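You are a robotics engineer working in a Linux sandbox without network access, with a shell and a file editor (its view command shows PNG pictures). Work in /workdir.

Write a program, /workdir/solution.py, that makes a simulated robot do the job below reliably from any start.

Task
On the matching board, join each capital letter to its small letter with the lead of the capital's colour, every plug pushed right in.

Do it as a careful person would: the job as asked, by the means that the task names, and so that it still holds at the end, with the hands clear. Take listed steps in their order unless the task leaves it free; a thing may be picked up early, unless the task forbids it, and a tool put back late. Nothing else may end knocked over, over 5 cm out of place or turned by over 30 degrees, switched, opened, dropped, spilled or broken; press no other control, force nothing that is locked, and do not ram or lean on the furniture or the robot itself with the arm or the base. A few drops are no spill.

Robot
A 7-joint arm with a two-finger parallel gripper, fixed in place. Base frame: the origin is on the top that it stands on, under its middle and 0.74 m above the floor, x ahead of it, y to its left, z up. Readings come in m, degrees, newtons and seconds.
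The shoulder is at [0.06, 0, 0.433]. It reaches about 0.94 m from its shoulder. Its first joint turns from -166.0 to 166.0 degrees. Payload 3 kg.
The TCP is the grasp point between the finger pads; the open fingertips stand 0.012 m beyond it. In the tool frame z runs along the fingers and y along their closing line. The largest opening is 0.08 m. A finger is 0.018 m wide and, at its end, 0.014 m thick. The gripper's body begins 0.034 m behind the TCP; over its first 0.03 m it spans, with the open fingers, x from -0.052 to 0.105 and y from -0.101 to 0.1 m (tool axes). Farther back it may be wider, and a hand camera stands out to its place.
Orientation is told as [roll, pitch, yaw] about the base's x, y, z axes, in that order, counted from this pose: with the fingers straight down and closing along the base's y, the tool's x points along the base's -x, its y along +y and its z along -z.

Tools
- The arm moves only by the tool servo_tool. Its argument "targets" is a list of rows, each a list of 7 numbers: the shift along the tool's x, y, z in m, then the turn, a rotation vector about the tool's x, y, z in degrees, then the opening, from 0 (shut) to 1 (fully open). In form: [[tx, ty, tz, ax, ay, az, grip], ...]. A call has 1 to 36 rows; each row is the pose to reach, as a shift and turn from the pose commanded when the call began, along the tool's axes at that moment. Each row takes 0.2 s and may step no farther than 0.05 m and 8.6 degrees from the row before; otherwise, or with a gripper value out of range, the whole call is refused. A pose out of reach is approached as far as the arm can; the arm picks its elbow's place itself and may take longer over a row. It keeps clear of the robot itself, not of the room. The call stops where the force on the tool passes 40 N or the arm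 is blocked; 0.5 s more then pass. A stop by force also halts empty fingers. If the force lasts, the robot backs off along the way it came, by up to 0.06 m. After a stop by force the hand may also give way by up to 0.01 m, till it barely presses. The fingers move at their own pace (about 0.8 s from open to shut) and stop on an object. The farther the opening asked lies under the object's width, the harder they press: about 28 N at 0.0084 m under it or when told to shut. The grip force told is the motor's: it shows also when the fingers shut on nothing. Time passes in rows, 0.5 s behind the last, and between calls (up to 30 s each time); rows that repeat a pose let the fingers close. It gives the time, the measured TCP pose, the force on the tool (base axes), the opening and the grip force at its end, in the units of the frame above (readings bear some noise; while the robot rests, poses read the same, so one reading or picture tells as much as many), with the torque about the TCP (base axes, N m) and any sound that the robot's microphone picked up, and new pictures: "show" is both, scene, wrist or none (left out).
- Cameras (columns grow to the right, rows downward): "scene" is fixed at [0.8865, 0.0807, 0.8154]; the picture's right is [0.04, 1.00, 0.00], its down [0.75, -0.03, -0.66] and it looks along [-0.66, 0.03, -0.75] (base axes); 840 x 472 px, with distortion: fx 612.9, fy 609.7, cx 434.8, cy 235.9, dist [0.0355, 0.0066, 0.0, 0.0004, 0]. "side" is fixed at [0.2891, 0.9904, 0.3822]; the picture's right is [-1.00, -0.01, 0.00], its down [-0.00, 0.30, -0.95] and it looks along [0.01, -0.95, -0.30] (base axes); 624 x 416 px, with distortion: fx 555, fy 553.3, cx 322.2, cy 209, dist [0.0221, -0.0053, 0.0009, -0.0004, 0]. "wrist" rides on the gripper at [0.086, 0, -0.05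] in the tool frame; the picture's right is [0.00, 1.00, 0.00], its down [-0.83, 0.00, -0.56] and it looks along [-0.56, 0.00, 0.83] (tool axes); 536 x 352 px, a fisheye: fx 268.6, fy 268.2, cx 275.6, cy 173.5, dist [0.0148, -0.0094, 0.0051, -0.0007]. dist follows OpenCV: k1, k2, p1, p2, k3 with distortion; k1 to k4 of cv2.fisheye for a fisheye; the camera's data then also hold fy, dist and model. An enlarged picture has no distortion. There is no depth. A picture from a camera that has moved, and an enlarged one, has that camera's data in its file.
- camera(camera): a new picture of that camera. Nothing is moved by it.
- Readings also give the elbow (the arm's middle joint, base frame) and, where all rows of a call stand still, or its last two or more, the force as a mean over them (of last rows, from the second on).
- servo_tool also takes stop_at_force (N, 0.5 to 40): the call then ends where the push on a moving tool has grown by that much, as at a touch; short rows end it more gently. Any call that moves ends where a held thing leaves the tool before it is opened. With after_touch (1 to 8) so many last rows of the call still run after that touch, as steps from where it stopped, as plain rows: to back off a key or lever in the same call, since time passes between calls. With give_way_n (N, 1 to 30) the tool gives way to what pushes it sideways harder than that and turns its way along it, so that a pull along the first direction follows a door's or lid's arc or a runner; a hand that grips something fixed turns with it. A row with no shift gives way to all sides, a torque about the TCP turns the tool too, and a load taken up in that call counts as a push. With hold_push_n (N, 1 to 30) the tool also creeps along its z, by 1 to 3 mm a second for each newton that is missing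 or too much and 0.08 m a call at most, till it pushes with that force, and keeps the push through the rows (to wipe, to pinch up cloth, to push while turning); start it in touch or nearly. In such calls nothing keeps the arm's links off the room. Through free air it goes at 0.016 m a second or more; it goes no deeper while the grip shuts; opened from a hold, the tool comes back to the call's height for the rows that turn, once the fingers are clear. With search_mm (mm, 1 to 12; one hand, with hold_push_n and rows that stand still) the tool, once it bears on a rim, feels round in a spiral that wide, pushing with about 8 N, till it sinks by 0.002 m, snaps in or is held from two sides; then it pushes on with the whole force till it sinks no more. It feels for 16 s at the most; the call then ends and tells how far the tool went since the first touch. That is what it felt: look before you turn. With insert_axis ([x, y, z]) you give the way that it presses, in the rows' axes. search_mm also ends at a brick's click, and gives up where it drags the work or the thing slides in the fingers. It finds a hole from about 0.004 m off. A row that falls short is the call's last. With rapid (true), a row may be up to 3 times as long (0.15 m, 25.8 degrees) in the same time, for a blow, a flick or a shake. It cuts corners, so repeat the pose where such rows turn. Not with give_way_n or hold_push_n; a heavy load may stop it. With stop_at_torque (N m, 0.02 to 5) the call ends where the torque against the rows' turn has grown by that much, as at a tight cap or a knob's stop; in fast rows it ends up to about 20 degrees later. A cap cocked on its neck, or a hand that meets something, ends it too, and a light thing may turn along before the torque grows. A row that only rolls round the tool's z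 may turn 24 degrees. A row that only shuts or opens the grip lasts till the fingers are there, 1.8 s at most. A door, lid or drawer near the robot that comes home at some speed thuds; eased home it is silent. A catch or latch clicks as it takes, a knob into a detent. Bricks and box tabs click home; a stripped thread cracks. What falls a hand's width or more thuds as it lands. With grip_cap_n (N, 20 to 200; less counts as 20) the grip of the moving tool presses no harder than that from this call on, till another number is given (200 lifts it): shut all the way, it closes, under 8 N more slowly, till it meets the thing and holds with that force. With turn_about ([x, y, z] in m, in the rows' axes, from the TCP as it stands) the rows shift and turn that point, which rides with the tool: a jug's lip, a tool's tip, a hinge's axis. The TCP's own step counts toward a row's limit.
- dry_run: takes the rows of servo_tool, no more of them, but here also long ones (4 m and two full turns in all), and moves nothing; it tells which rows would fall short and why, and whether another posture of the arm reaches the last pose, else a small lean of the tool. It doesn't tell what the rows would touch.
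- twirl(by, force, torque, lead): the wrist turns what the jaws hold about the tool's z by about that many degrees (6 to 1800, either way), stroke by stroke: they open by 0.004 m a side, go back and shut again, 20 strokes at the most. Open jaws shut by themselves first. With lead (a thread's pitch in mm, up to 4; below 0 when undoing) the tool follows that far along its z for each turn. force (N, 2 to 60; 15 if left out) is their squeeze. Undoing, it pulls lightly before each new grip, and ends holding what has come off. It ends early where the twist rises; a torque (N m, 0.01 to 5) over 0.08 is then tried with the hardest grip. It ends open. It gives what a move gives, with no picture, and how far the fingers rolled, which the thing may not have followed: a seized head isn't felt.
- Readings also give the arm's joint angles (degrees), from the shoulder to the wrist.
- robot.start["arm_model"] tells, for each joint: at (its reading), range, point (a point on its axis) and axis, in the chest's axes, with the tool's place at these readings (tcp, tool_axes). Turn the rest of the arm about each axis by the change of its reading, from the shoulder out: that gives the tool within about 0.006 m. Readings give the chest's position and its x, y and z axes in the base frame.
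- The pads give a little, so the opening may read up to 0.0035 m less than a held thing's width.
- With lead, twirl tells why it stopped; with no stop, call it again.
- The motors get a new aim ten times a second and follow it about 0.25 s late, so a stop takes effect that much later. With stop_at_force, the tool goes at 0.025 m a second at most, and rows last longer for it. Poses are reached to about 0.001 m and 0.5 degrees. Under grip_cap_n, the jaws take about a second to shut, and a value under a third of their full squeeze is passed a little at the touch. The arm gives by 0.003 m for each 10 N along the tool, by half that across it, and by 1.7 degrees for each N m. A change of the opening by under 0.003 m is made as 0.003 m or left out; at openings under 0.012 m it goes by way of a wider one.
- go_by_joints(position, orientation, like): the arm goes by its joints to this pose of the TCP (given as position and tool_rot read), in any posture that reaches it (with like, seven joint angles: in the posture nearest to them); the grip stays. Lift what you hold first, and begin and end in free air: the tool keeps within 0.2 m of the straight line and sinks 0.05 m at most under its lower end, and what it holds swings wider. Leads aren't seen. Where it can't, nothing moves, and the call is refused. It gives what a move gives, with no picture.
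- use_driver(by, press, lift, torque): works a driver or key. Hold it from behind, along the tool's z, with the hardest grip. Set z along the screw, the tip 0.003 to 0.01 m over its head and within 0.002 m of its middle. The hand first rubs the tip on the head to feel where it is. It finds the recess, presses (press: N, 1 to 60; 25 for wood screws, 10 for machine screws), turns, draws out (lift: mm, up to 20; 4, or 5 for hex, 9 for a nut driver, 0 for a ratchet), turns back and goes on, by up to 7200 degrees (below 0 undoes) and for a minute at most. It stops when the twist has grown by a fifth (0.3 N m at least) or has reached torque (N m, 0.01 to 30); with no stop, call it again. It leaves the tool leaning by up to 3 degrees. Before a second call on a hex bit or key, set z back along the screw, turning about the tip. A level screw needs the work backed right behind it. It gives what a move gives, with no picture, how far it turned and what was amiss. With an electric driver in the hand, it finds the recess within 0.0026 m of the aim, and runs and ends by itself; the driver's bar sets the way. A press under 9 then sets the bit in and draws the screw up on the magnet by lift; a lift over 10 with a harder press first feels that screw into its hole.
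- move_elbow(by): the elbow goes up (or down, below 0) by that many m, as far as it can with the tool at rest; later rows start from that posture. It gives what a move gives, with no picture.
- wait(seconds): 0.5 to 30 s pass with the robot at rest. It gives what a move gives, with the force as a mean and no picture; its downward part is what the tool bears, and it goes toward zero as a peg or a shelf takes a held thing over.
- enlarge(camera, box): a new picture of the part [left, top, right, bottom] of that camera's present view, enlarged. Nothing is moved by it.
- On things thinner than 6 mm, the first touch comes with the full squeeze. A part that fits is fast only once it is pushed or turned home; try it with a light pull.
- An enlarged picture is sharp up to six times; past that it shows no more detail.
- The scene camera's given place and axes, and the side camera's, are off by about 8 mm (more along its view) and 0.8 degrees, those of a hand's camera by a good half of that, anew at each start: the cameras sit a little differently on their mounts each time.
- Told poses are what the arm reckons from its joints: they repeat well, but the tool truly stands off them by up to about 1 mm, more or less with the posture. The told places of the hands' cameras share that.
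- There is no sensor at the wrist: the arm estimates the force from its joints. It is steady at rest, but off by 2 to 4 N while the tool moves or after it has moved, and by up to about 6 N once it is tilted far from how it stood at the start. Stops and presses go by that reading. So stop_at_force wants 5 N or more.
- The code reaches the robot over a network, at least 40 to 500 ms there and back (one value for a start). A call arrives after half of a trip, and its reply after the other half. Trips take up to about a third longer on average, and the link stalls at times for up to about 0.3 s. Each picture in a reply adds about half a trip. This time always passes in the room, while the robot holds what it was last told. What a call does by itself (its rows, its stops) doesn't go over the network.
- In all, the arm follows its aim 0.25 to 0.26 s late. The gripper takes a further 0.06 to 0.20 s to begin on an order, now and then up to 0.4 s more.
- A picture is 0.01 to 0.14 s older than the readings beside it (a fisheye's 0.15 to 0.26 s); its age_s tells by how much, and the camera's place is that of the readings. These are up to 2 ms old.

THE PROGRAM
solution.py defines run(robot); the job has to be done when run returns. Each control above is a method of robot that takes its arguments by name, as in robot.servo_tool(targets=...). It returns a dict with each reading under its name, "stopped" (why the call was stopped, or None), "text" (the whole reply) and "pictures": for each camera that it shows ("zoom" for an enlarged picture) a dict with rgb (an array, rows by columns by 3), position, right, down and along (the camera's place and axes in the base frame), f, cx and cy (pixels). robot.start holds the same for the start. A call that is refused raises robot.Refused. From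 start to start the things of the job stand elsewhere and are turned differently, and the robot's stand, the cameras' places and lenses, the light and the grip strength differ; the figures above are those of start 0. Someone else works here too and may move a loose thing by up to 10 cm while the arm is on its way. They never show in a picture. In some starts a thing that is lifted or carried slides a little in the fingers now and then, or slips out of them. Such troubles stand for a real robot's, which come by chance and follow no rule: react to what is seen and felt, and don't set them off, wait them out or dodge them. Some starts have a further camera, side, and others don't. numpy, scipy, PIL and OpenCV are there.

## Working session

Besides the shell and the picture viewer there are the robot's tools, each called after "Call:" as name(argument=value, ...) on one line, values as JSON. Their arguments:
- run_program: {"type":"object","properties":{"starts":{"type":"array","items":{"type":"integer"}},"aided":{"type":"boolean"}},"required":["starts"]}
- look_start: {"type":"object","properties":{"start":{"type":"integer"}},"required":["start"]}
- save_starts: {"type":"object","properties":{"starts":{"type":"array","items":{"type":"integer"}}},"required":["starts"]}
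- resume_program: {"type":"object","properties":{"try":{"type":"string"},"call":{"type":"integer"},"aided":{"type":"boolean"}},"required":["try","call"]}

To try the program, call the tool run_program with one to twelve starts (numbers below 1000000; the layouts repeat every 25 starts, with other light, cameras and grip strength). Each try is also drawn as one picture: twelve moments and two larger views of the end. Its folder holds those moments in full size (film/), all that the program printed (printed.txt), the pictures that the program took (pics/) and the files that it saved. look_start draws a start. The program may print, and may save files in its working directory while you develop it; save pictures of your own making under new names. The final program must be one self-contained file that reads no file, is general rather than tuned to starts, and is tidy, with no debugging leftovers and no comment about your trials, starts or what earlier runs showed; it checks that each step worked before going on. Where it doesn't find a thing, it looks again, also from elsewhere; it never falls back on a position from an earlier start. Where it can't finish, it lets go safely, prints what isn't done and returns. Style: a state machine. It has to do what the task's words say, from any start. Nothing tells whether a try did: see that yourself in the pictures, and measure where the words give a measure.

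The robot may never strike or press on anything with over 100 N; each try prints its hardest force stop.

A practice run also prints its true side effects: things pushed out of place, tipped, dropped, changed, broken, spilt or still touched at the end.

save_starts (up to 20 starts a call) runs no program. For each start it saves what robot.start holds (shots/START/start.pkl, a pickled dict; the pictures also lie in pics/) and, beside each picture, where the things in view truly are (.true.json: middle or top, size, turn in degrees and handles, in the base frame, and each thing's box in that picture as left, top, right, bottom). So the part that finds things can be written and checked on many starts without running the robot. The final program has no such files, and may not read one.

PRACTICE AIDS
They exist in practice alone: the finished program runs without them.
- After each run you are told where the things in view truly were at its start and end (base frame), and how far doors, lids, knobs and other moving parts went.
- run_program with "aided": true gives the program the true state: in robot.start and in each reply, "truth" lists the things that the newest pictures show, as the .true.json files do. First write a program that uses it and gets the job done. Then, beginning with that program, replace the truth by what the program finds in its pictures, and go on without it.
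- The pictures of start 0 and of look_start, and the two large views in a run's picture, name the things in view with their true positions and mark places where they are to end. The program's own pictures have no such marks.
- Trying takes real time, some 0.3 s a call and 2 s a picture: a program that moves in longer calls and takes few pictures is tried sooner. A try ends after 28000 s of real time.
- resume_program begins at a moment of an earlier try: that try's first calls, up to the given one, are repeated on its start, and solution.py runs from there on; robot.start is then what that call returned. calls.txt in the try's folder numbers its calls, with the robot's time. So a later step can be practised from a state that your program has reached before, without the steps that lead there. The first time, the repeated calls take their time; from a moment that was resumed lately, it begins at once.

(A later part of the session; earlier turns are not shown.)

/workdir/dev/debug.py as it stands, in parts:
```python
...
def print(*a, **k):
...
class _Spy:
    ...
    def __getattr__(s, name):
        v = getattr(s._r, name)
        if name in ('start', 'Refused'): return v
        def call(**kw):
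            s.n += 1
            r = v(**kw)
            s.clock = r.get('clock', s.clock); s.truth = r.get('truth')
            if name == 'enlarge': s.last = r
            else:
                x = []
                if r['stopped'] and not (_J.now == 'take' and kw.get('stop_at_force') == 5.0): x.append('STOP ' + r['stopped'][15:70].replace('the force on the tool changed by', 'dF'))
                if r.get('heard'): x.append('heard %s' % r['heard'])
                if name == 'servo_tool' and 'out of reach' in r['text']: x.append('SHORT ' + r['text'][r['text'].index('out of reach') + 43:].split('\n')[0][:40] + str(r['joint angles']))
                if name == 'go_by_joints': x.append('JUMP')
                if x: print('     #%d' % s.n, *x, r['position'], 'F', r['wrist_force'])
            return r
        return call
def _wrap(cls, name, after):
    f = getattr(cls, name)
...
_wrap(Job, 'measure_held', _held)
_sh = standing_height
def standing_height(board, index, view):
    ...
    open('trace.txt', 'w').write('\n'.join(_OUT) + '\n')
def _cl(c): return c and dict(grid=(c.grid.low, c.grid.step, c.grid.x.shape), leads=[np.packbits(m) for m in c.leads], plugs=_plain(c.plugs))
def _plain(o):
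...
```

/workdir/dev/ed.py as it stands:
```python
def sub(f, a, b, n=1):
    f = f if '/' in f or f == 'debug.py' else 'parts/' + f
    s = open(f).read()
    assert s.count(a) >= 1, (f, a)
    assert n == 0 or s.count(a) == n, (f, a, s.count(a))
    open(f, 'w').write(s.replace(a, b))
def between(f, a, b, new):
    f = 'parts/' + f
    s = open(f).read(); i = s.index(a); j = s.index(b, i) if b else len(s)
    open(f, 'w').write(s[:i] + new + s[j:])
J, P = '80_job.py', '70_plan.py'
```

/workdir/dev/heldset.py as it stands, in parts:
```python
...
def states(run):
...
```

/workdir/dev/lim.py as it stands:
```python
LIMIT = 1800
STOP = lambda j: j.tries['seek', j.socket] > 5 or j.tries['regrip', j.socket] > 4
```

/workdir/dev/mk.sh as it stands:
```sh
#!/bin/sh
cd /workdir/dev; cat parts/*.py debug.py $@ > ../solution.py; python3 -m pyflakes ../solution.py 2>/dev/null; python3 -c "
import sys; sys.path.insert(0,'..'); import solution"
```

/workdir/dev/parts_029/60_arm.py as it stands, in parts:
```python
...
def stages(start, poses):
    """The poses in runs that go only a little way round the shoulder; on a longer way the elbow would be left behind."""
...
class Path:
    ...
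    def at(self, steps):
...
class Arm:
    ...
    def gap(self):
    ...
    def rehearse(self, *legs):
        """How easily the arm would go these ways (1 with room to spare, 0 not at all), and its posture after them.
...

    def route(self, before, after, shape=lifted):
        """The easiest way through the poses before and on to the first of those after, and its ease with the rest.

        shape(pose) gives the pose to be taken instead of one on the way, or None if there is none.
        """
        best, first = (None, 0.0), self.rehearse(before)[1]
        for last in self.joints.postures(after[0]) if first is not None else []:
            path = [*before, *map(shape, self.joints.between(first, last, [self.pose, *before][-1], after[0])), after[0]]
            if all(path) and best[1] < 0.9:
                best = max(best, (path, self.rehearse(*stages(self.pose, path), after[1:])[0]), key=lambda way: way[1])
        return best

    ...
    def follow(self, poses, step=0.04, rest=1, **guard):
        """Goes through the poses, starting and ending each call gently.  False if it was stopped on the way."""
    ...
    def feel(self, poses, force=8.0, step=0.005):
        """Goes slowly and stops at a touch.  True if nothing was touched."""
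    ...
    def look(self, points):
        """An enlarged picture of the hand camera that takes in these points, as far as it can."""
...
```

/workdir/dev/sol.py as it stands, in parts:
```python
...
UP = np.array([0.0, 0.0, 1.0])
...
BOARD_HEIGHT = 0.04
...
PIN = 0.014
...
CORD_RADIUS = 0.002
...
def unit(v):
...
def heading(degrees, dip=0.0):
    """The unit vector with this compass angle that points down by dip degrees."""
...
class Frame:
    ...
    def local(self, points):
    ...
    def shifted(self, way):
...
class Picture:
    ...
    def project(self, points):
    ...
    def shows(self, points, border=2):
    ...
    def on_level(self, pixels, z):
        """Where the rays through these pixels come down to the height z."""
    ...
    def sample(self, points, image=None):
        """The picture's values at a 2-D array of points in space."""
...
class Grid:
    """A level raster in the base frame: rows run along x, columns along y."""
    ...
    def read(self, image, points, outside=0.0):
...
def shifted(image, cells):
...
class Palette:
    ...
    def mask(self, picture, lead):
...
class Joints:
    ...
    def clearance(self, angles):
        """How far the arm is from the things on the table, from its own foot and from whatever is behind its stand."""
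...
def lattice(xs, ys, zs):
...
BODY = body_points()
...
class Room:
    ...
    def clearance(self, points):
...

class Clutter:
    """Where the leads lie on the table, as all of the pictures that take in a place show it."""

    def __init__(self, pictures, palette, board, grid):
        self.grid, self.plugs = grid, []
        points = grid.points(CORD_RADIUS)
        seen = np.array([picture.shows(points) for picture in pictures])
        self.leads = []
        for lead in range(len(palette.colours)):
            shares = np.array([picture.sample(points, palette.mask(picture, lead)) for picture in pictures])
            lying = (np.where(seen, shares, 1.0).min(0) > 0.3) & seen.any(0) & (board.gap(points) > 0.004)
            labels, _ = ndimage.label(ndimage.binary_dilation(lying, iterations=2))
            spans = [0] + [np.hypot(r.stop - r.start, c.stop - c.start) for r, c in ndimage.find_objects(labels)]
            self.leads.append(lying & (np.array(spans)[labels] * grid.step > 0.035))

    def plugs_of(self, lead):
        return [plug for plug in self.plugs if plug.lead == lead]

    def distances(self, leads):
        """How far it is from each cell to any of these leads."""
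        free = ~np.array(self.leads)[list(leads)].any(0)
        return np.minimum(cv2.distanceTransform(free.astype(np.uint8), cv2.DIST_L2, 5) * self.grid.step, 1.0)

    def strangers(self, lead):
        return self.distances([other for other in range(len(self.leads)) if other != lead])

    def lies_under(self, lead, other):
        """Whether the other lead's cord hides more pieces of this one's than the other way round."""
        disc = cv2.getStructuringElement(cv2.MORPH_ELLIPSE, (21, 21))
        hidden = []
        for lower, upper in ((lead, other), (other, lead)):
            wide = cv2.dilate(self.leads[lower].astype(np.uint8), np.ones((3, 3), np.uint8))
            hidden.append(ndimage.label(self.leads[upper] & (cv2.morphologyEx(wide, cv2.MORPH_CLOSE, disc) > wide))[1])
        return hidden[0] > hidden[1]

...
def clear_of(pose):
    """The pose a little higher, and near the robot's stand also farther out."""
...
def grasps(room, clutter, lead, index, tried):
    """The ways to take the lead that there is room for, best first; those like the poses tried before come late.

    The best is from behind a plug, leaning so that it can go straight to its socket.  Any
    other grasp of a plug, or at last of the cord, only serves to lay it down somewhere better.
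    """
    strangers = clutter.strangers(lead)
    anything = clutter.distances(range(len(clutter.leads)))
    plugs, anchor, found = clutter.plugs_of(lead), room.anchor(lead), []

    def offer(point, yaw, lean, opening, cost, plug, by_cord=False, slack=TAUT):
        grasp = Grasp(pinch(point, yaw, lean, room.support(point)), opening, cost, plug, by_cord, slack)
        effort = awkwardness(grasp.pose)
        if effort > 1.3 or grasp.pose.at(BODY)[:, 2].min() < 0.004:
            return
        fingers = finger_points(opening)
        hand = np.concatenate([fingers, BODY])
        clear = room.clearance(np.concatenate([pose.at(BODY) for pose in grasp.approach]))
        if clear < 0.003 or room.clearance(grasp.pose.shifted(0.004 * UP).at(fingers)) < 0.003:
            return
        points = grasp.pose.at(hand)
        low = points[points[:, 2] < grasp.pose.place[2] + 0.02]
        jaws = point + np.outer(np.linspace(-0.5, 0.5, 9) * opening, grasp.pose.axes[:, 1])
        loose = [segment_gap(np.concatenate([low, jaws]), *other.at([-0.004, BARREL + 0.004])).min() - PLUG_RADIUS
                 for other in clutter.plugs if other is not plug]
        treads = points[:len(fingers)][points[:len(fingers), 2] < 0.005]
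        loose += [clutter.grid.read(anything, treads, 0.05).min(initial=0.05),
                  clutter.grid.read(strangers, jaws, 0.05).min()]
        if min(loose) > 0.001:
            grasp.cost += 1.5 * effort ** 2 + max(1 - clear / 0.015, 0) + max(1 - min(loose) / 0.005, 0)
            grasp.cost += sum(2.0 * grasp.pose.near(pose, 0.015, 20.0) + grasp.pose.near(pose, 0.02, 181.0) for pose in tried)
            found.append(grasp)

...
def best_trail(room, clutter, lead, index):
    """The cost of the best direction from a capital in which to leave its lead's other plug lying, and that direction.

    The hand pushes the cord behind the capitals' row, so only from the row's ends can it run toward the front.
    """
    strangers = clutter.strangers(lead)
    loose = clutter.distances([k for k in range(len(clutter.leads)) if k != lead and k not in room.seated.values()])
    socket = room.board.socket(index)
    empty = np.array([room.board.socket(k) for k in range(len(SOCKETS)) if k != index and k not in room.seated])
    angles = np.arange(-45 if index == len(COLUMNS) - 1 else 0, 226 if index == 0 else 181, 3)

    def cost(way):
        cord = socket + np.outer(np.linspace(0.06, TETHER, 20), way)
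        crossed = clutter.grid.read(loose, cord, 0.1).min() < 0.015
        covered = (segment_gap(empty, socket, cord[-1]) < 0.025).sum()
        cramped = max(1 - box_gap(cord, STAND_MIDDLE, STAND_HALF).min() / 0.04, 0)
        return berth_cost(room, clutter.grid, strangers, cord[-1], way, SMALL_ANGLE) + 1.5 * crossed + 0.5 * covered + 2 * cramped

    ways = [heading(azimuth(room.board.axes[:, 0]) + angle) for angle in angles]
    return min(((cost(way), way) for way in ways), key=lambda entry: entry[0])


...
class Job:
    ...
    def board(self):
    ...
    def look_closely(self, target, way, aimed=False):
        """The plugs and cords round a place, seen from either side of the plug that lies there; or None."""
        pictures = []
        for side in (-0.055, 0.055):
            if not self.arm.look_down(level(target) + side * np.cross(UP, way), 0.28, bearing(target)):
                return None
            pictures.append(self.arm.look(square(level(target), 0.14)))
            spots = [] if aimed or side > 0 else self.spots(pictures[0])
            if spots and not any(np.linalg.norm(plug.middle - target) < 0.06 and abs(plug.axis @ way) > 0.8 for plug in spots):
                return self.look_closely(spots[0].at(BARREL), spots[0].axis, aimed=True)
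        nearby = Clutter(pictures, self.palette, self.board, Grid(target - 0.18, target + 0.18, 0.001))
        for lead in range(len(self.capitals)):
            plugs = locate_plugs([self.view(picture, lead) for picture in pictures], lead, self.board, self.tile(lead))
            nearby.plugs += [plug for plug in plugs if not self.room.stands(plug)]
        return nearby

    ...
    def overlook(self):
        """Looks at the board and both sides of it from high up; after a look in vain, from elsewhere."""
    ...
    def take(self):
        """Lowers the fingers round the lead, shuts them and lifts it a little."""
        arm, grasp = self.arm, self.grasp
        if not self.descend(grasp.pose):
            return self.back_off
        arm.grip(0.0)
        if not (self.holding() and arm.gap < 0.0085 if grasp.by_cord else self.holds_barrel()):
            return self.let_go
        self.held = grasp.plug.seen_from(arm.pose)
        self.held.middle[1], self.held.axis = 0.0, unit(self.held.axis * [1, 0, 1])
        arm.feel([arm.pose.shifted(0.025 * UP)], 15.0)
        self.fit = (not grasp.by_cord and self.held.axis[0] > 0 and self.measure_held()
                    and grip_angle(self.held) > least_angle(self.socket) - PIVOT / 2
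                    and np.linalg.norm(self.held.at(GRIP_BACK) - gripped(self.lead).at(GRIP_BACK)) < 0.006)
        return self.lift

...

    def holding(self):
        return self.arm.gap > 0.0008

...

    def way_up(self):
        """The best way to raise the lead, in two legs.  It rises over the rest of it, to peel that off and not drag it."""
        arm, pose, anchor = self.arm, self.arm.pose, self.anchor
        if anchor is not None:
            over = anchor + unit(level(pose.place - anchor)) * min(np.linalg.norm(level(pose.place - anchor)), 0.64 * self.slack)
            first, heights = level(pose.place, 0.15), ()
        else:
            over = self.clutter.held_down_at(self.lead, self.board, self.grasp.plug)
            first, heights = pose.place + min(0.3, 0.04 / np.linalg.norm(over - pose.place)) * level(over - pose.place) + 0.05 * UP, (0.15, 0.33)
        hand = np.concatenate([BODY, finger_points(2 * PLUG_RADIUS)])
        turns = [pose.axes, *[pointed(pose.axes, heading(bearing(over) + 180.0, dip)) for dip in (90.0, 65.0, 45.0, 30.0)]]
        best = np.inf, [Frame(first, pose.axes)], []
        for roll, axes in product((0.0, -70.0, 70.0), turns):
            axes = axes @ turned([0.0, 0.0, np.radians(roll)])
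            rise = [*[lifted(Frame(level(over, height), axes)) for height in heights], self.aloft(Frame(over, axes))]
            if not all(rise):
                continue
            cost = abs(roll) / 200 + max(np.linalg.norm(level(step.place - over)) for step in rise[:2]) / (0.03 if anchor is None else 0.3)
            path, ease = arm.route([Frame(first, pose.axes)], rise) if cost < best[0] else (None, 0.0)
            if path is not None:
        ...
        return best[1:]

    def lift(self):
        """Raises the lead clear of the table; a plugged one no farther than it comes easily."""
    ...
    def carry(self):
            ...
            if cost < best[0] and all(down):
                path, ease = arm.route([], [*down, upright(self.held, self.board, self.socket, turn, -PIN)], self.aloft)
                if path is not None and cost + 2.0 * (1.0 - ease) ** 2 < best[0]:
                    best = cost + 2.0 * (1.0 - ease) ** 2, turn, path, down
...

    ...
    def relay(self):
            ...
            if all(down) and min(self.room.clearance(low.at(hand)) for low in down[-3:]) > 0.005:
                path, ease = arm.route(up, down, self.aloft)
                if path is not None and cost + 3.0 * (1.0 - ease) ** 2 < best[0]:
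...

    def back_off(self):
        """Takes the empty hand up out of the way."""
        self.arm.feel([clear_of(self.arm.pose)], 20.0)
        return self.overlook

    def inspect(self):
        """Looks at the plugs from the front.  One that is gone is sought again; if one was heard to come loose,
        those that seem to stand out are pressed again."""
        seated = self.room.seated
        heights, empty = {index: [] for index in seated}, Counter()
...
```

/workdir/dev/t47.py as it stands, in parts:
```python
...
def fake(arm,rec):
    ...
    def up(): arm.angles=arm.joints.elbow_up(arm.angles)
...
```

View /workdir/v/a.jpg

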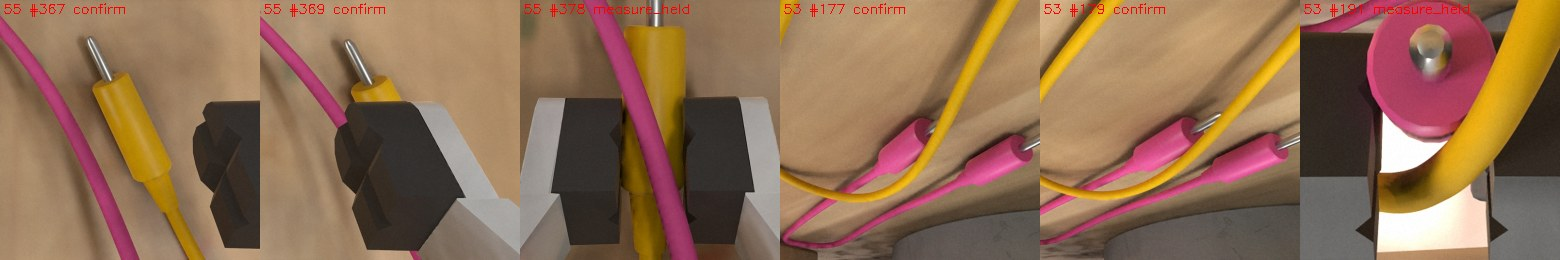

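```bash
cd /workdir/dev; cat > e4.py <<'EOF'
from ed import *
between(P,'class Clutter:','    def plugs_of(','''class Clutter:
    """Where the leads lie on the table, and where they pass over it at these heights, as all of the pictures show it."""

    def __init__(self, pictures, palette, board, grid, heights=()):
        def found(lead, z):
            points = grid.points(z)
            seen = np.array([picture.shows(points) for picture in pictures])
            shares = np.array([picture.sample(points, palette.mask(picture, lead)) for picture in pictures])
            lying = (np.where(seen, shares, 1.0).min(0) > 0.3) & (board.gap(points) > 0.004)
            lying &= seen.all(0) if z in heights else seen.any(0)
            labels, _ = ndimage.label(ndimage.binary_dilation(lying, iterations=2))
            spans = [0] + [np.hypot(r.stop - r.start, c.stop - c.start) for r, c in ndimage.find_objects(labels)]
            return lying & (np.array(spans)[labels] * grid.step > (0.012 if z in heights else 0.035))

        self.grid, self.plugs = grid, []
        self.leads = [found(lead, CORD_RADIUS) for lead in range(len(palette.colours))]
        self.traces = [np.any([lying, *[found(lead, z) for z in heights]], axis=0) for lead, lying in enumerate(self.leads)]

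''')
between(P,'    def distances(self, leads):','    def lies_under(','''    def distances(self, maps):
        """How far it is from each cell to anything on these maps."""
        free = ~np.any([np.zeros_like(self.leads[0]), *maps], axis=0)
        return np.minimum(cv2.distanceTransform(free.astype(np.uint8), cv2.DIST_L2, 5) * self.grid.step, 1.0)

    def strangers(self, lead):
        return self.distances([trace for other, trace in enumerate(self.traces) if other != lead])

''')
sub(P,"clutter.distances(range(len(clutter.leads)))","clutter.distances(clutter.leads)")
sub(P,"clutter.distances([k for k in range(len(clutter.leads)) if k != lead and k not in room.seated.values()])",
      "clutter.distances([lying for k, lying in enumerate(clutter.leads) if k != lead and k not in room.seated.values()])")
sub(P,'''        loose += [clutter.grid.read(anything, treads, 0.05).min(initial=0.05),
                  clutter.grid.read(strangers, jaws, 0.05).min()]''','''        slot = jaws + np.multiply.outer([-0.009, 0.0, 0.009], heading(yaw))[:, None]
        loose += [clutter.grid.read(anything, treads, 0.05).min(initial=0.05), clutter.grid.read(strangers, slot, 0.05).min()]''')
sub(J,"Grid(target - 0.18, target + 0.18, 0.001))","Grid(target - 0.18, target + 0.18, 0.001), np.arange(0.008, 0.035, 0.005))")
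sub(J,'''        arm.feel([arm.pose.shifted(0.025 * UP)], 15.0)
        self.fit = (''','''        low = arm.pose
        arm.feel([low.shifted(0.025 * UP)], 15.0)
        if self.entangled():
            arm.feel([low.shifted(0.002 * UP)], 6.0)
            return self.let_go
        self.fit = (''')
sub(J,'''    def holding(self):''','''    def entangled(self):
        """Whether another lead's cord is between the fingers too: it shows there, and still does after a step aside."""
        arm, others = self.arm, [lead for lead in range(len(self.capitals)) if lead != self.lead]
        slot = lattice(0.0, np.linspace(-0.4, 0.4, 7) * arm.gap, np.arange(-0.03, 0.0101, 0.001))
        for last in (False, True):
            picture = arm.look(arm.pose.at(slot))
            points = arm.pose.at(slot)
            off_board = self.board.gap(picture.on_level(picture.project(points), BOARD_HEIGHT)) > 0.0
            others = [lead for lead in others if np.mean((picture.sample(points[None], self.palette.mask(picture, lead)) > 0.5) & off_board) > 0.06]
            if last or not others:
                return bool(others)
            aside = arm.pose.axes[:, 1] * np.sign(arm.pose.axes[:, 1] @ (arm.pose.place - self.board.place))
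            arm.feel([arm.pose.shifted(0.012 * (aside + UP))], 10.0)

    def holding(self):''')
between(J,'    def back_off(self):','    def inspect(','''    def back_off(self):
        """Takes the empty hand out of the way: first back along the fingers, lest they hook a cord, then up."""
        arm = self.arm
        drawn = arm.pose.shifted(-0.025 * arm.pose.axes[:, 2])
        free = arm.pose.axes[2, 2] < 0.0 and min(self.room.clearance(pose.at(BODY)) for pose in (drawn, clear_of(drawn))) > 0.003
        arm.feel([drawn, clear_of(drawn)] if free else [clear_of(arm.pose)], 20.0)
        return self.overlook

''')
# 5. winding
sub('60_arm.py','''    def route(self, before, after, shape=lifted):
        """The easiest way through the poses before and on to the first of those after, and its ease with the rest.

        shape(pose) gives the pose to be taken instead of one on the way, or None if there is none.
        """''','''    def route(self, before, after, shape=lifted, suits=lambda pose: 1.0):
        """The easiest way through the poses before and on to the first of those after, and its ease with the rest.

        shape(pose) gives the pose to be taken instead of one on the way, or None if there is none;
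        suits(pose) tells, from 0 to 1, how well it suits what the hand holds.
        """''')
sub('60_arm.py','''                best = max(best, (path, self.rehearse(*stages(self.pose, path), after[1:])[0]), key=lambda way: way[1])''',
'''                ease = self.rehearse(*stages(self.pose, path), after[1:])[0] * min(map(suits, path[len(before):]))
                best = max(best, (path, ease), key=lambda way: way[1])''')
sub(J,'''    def way_up(self):''','''    def runs_free(self, pose):
        """1 where a plugged lead's cord runs freely from the hand to its socket; less where it winds round the fingers."""
        if self.anchor is None:
            return 1.0
        way = unit(pose.local(self.anchor))
        return np.clip((0.95 - np.sign(self.held.axis[0]) * way[0] + 0.3 * way[2]) / 0.4, 0.05, 1.0)

    def way_up(self):''')
sub(J,"arm.route([Frame(first, pose.axes)], rise) if","arm.route([Frame(first, pose.axes)], rise, suits=self.runs_free) if")
sub(J,"self.socket, turn, -PIN)], self.aloft)","self.socket, turn, -PIN)],\n                                       self.aloft, self.runs_free)")
sub(J,"arm.route(up, down, self.aloft)","arm.route(up, down, self.aloft, self.runs_free)")
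for f in ('./resume.py','./heldset.py'):
    s=open(f).read().replace("    return c\n","    c.traces = [np.unpackbits(m)[:shape[0] * shape[1]].reshape(shape).astype(bool) for m in d.get('traces', d['leads'])]\n    return c\n"); open(f,'w').write(s)
sub('debug.py',"plugs=_plain(c.plugs))","traces=[np.packbits(m) for m in c.traces], plugs=_plain(c.plugs))")
sub('debug.py',"_sh = standing_height","_wrap(Job, 'entangled', lambda j, r: r and print('     ENTANGLED'))\n_sh = standing_height")
EOF
python3 e4.py; ./mk.sh lim.py; cat > t47b.py <<'EOF'
from t47 import *
for run in sys.argv[1:]:
    out=[]
    for e,j,rest in states(run):
        if e['state']=='lift' and j.anchor is not None:
            rec=[j.arm.pose]; fake(j.arm,rec); j.arm.grip=lambda o:None; j.arm.feel=lambda p,f=0,step=0,a=j.arm:a.follow(p)
            nxt=j.lift(); k=len(rec); nm=nxt.__name__; n2=nxt().__name__
            d=unit(np.array([p.local(j.anchor) for p in rec])); w=np.sign(j.held.axis[0])*d[:,0]-0.3*d[:,2]
            out.append('%s#%d %s>%s %.1f/%.1f/%.1f'%('ABCDcadb'[j.socket],e['n'],nm[:3],n2[:3],w[0],w[:k].max(),w[k-1:].max()))
    print(run,' | '.join(out))
EOF
time (for r in 70 53 55 57 67 73 63 68; do python3 t47b.py 029_start$r & done; wait)
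```

```text
029_start57 b#328 car>ali -0.1/-0.1/0.1 | a#383 car>ali -0.4/-0.4/0.3 | c#437 car>ali -0.2/-0.2/0.2 | d#576 car>ali -0.3/-0.3/0.3
029_start67 b#424 car>ali -0.2/-0.2/0.2 | a#474 car>ali -0.1/-0.1/0.3 | c#538 car>ali -0.4/-0.4/0.5 | d#600 car>ali -0.3/-0.3/0.4
029_start73 b#374 car>ali -0.3/-0.3/0.2 | a#433 car>ali -0.2/-0.2/0.1 | c#509 car>ali -0.2/-0.2/0.1 | d#568 car>ali -0.2/-0.2/0.2
029_start68 a#379 car>ali -0.2/-0.2/0.1 | b#433 car>ali -0.2/-0.2/0.3 | c#486 rel>let 0.2/0.2/-0.1 | c#526 car>ali -0.1/-0.1/0.1 | d#577 car>ali -0.3/-0.3/0.2
029_start53 b#421 car>ali -0.4/-0.4/0.7 | a#485 rel>let -1.0/-0.3/-0.3 | a#524 car>ali -0.3/-0.3/0.1 | c#580 car>ali -0.2/-0.2/0.1 | d#640 car>ali -0.3/-0.3/0.3
029_start63 b#533 car>ali -0.3/-0.3/0.3 | a#582 car>ali -0.1/-0.1/0.1 | c#639 rel>let -0.1/-0.1/0.6 | c#684 rel>let -1.0/-0.3/-0.3 | c#726 rel>set -0.3/-0.3/0.2 | c#769 car>ali 0.2/0.2/0.3 | d#824 car>ali -0.2/-0.2/0.4
029_start70 b#524 rel>let -0.7/-0.3/-0.3 | b#562 rel>let -0.5/-0.5/-0.4 | b#604 car>ali -0.4/-0.2/0.3 | a#664 car>ali -0.1/-0.1/0.1 | c#734 car>ali -0.1/-0.1/0.2 | d#792 rel>let 0.5/0.5/-0.4 | d#834 rel>let -0.3/-0.3/-0.2 | d#921 car>ali -0.3/-0.3/0.2
029_start55 b#378 car>ali -0.3/-0.3/0.1 | b#448 car>ali -0.3/-0.3/0.2 | c#554 rel>let 0.3/0.3/0.3 | a#591 rel>let 0.9/0.9/-0.0 | a#630 car>ali -0.1/-0.1/0.2 | d#683 rel>let -0.7/-0.3/-0.3 | d#734 car>ali -0.3/-0.3/0.5
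real	0m9.952s
user	0m18.146s
sys	0m1.311s
```

```bash
cd /workdir/dev; tail -22 ../runs/029_start57/trace.txt | cut -c1-170;  tail -22 ../runs/029_start67/trace.txt | cut -c1-170
```

```text
     stands -1.75 A [0.212, 0.146, 0.052]
     stands 6.25 B [0.221, 0.211, 0.052]
     stands -0.5 b [0.287, 0.335, 0.052]
     stands 0.25 a [0.269, 0.204, 0.052]
     stands 0.75 c [0.26, 0.139, 0.052]
     stands 0.25 d [0.278, 0.27, 0.052]
     stands -1.5 B [0.221, 0.211, 0.052]
#624 t1130 tidy 
     pull (7, array([ 0.055,  0.   , -0.   ])) gaps [ 91. 118. -27.  84.] board [0.2499 0.2393] 82
     #634 STOP 5: dF as much as was aske [0.2976, 0.3337, 0.0637] F [2.7, 2.3, -0.6]
#636 t1154 leave 
#645 t1170 tidy 
     pull (7, array([ 0.055,  0.   , -0.   ])) gaps [ 91. 120. -28.  86.] board [0.2514 0.2399] 81
     #654 STOP 6: dF as much as was aske [0.3005, 0.3337, 0.0643] F [3.5, 1.7, -0.4]
#656 t1196 leave 
#664 t1210 tidy 
     pull (7, array([ 0.055,  0.   , -0.   ])) gaps [ 92. 122. -28.  87.] board [0.2529 0.2406] 81
     #672 STOP 5: dF as much as was aske [0.304, 0.3339, 0.0641] F [3.6, 1.1, -0.4]
#674 t1236 leave 
#682 t1251 tidy 
#682 t1251 finish 
real 2286 t1254 home [0, 1, 2, 3, 4, 5, 6, 7] seek0:2 pull4:2
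     stands 13.75 A [0.301, 0.107, 0.052]
     stands -1.75 B [0.274, 0.168, 0.052]
     stands -2.0 b [0.265, 0.308, 0.052]
     stands -0.75 a [0.318, 0.187, 0.052]
     stands -0.25 c [0.345, 0.127, 0.052]
     stands -2.0 d [0.292, 0.248, 0.052]
     stands -1.75 A [0.301, 0.107, 0.052]
#650 t1287 tidy 
     pull (7, array([ 0.0329,  0.012 , -0.    ])) gaps [105.  -8.  59.  55.] board [0.2832 0.2086] 114
     #659 STOP 5: dF as much as was aske [0.2741, 0.3117, 0.0643] F [3.2, -0.5, -0.1]
#661 t1310 leave 
#670 t1325 tidy 
     pull (7, array([ 0.0329,  0.012 , -0.    ])) gaps [106.  -8.  60.  56.] board [0.2841 0.2086] 114
     #680 STOP 5: dF as much as was aske [0.2754, 0.3118, 0.0643] F [-0.9, -1.2, 1.5]
#682 t1354 leave 
#691 t1370 tidy 
     pull (7, array([ 0.0329,  0.012 , -0.    ])) gaps [106.  -8.  61.  57.] board [0.2844 0.2092] 113
     #702 STOP 5: dF as much as was aske [0.2769, 0.3123, 0.0641] F [-1.0, -1.7, -0.7]
#704 t1400 leave 
#713 t1416 tidy 
#713 t1416 finish 
real 2033 t1420 home [0, 1, 2, 3, 4, 5, 6, 7] seek0:3 seek1:2
```

```bash
cd /workdir/dev; cat > y1.py <<'EOF'
FROM = ('029_start57', 624, 'tidy')
def PREP(j): j.overlook()
LIMIT = 2000
EOF
./mk.sh resume.py y1.py
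```

```text
(no output)
```

Call:
resume_program(try="029_start57", call=624, aided=true)

```text
start 57: the program ran to its end; ended at 1191 s after 28 calls; force stops 0; side effects: none; picture: runs/032_start57/film.png
truly, at the start (base frame, m): pink lead middle [0.183, -0.016, 0.004]; pink plug middle [0.211, -0.129, 0.006], turned 2.0 degrees; pink plug middle [0.17, -0.131, 0.007], turned 0.0 degrees; yellow lead middle [0.27, -0.101, 0.004]; yellow plug middle [0.292, -0.216, 0.006], turned -1.0 degrees; yellow plug middle [0.251, -0.215, 0.007], turned -3.0 degrees; green lead middle [0.339, -0.039, 0.004]; green plug middle [0.411, -0.131, 0.006], turned 26.0 degrees; green plug middle [0.374, -0.149, 0.007], turned 24.0 degrees; blue lead middle [0.353, 0.524, 0.004]; blue plug middle [0.251, 0.469, 0.006], turned -73.0 degrees; blue plug middle [0.239, 0.508, 0.007], turned -76.0 degrees
truly, at the end (base frame, m): pink lead middle [0.306, 0.117, 0.069]; pink plug middle [0.314, 0.205, 0.052], turned -23.0 degrees; pink plug middle [0.275, 0.133, 0.052], turned 129.0 degrees; yellow lead middle [0.26, 0.298, 0.095]; yellow plug middle [0.267, 0.199, 0.052], turned 132.0 degrees; yellow plug middle [0.298, 0.336, 0.052], turned 102.0 degrees; green lead middle [0.227, 0.194, 0.086]; green plug middle [0.258, 0.264, 0.052], turned 145.0 degrees; green plug middle [0.323, 0.139, 0.052], turned 91.0 degrees; blue lead middle [0.213, 0.305, 0.089]; blue plug middle [0.25, 0.33, 0.054], turned 141.0 degrees; blue plug middle [0.306, 0.27, 0.052], turned 112.0 degrees; matching board middle [0.284, 0.234, 0.02], turned 97.0 degrees
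real 122 t1191 home [0, 1, 2, 3, 4, 5, 6, 7] seek0:2 pull4:2
```

```bash
cd /workdir/dev; cat ../runs/032_start57/trace.txt
```

```text
#631 t1142 tidy 
     pull (4, array([ 0.065,  0.   , -0.   ])) gaps [ 91. 118. -27.  84.] board [0.2499 0.2393] 82
#642 t1172 leave 
#651 t1188 tidy 
#651 t1188 finish 
real 122 t1191 home [0, 1, 2, 3, 4, 5, 6, 7] seek0:2 pull4:2
```

```bash
cd /workdir/dev; ./mk.sh lim.py
```

```text
(no output)
```

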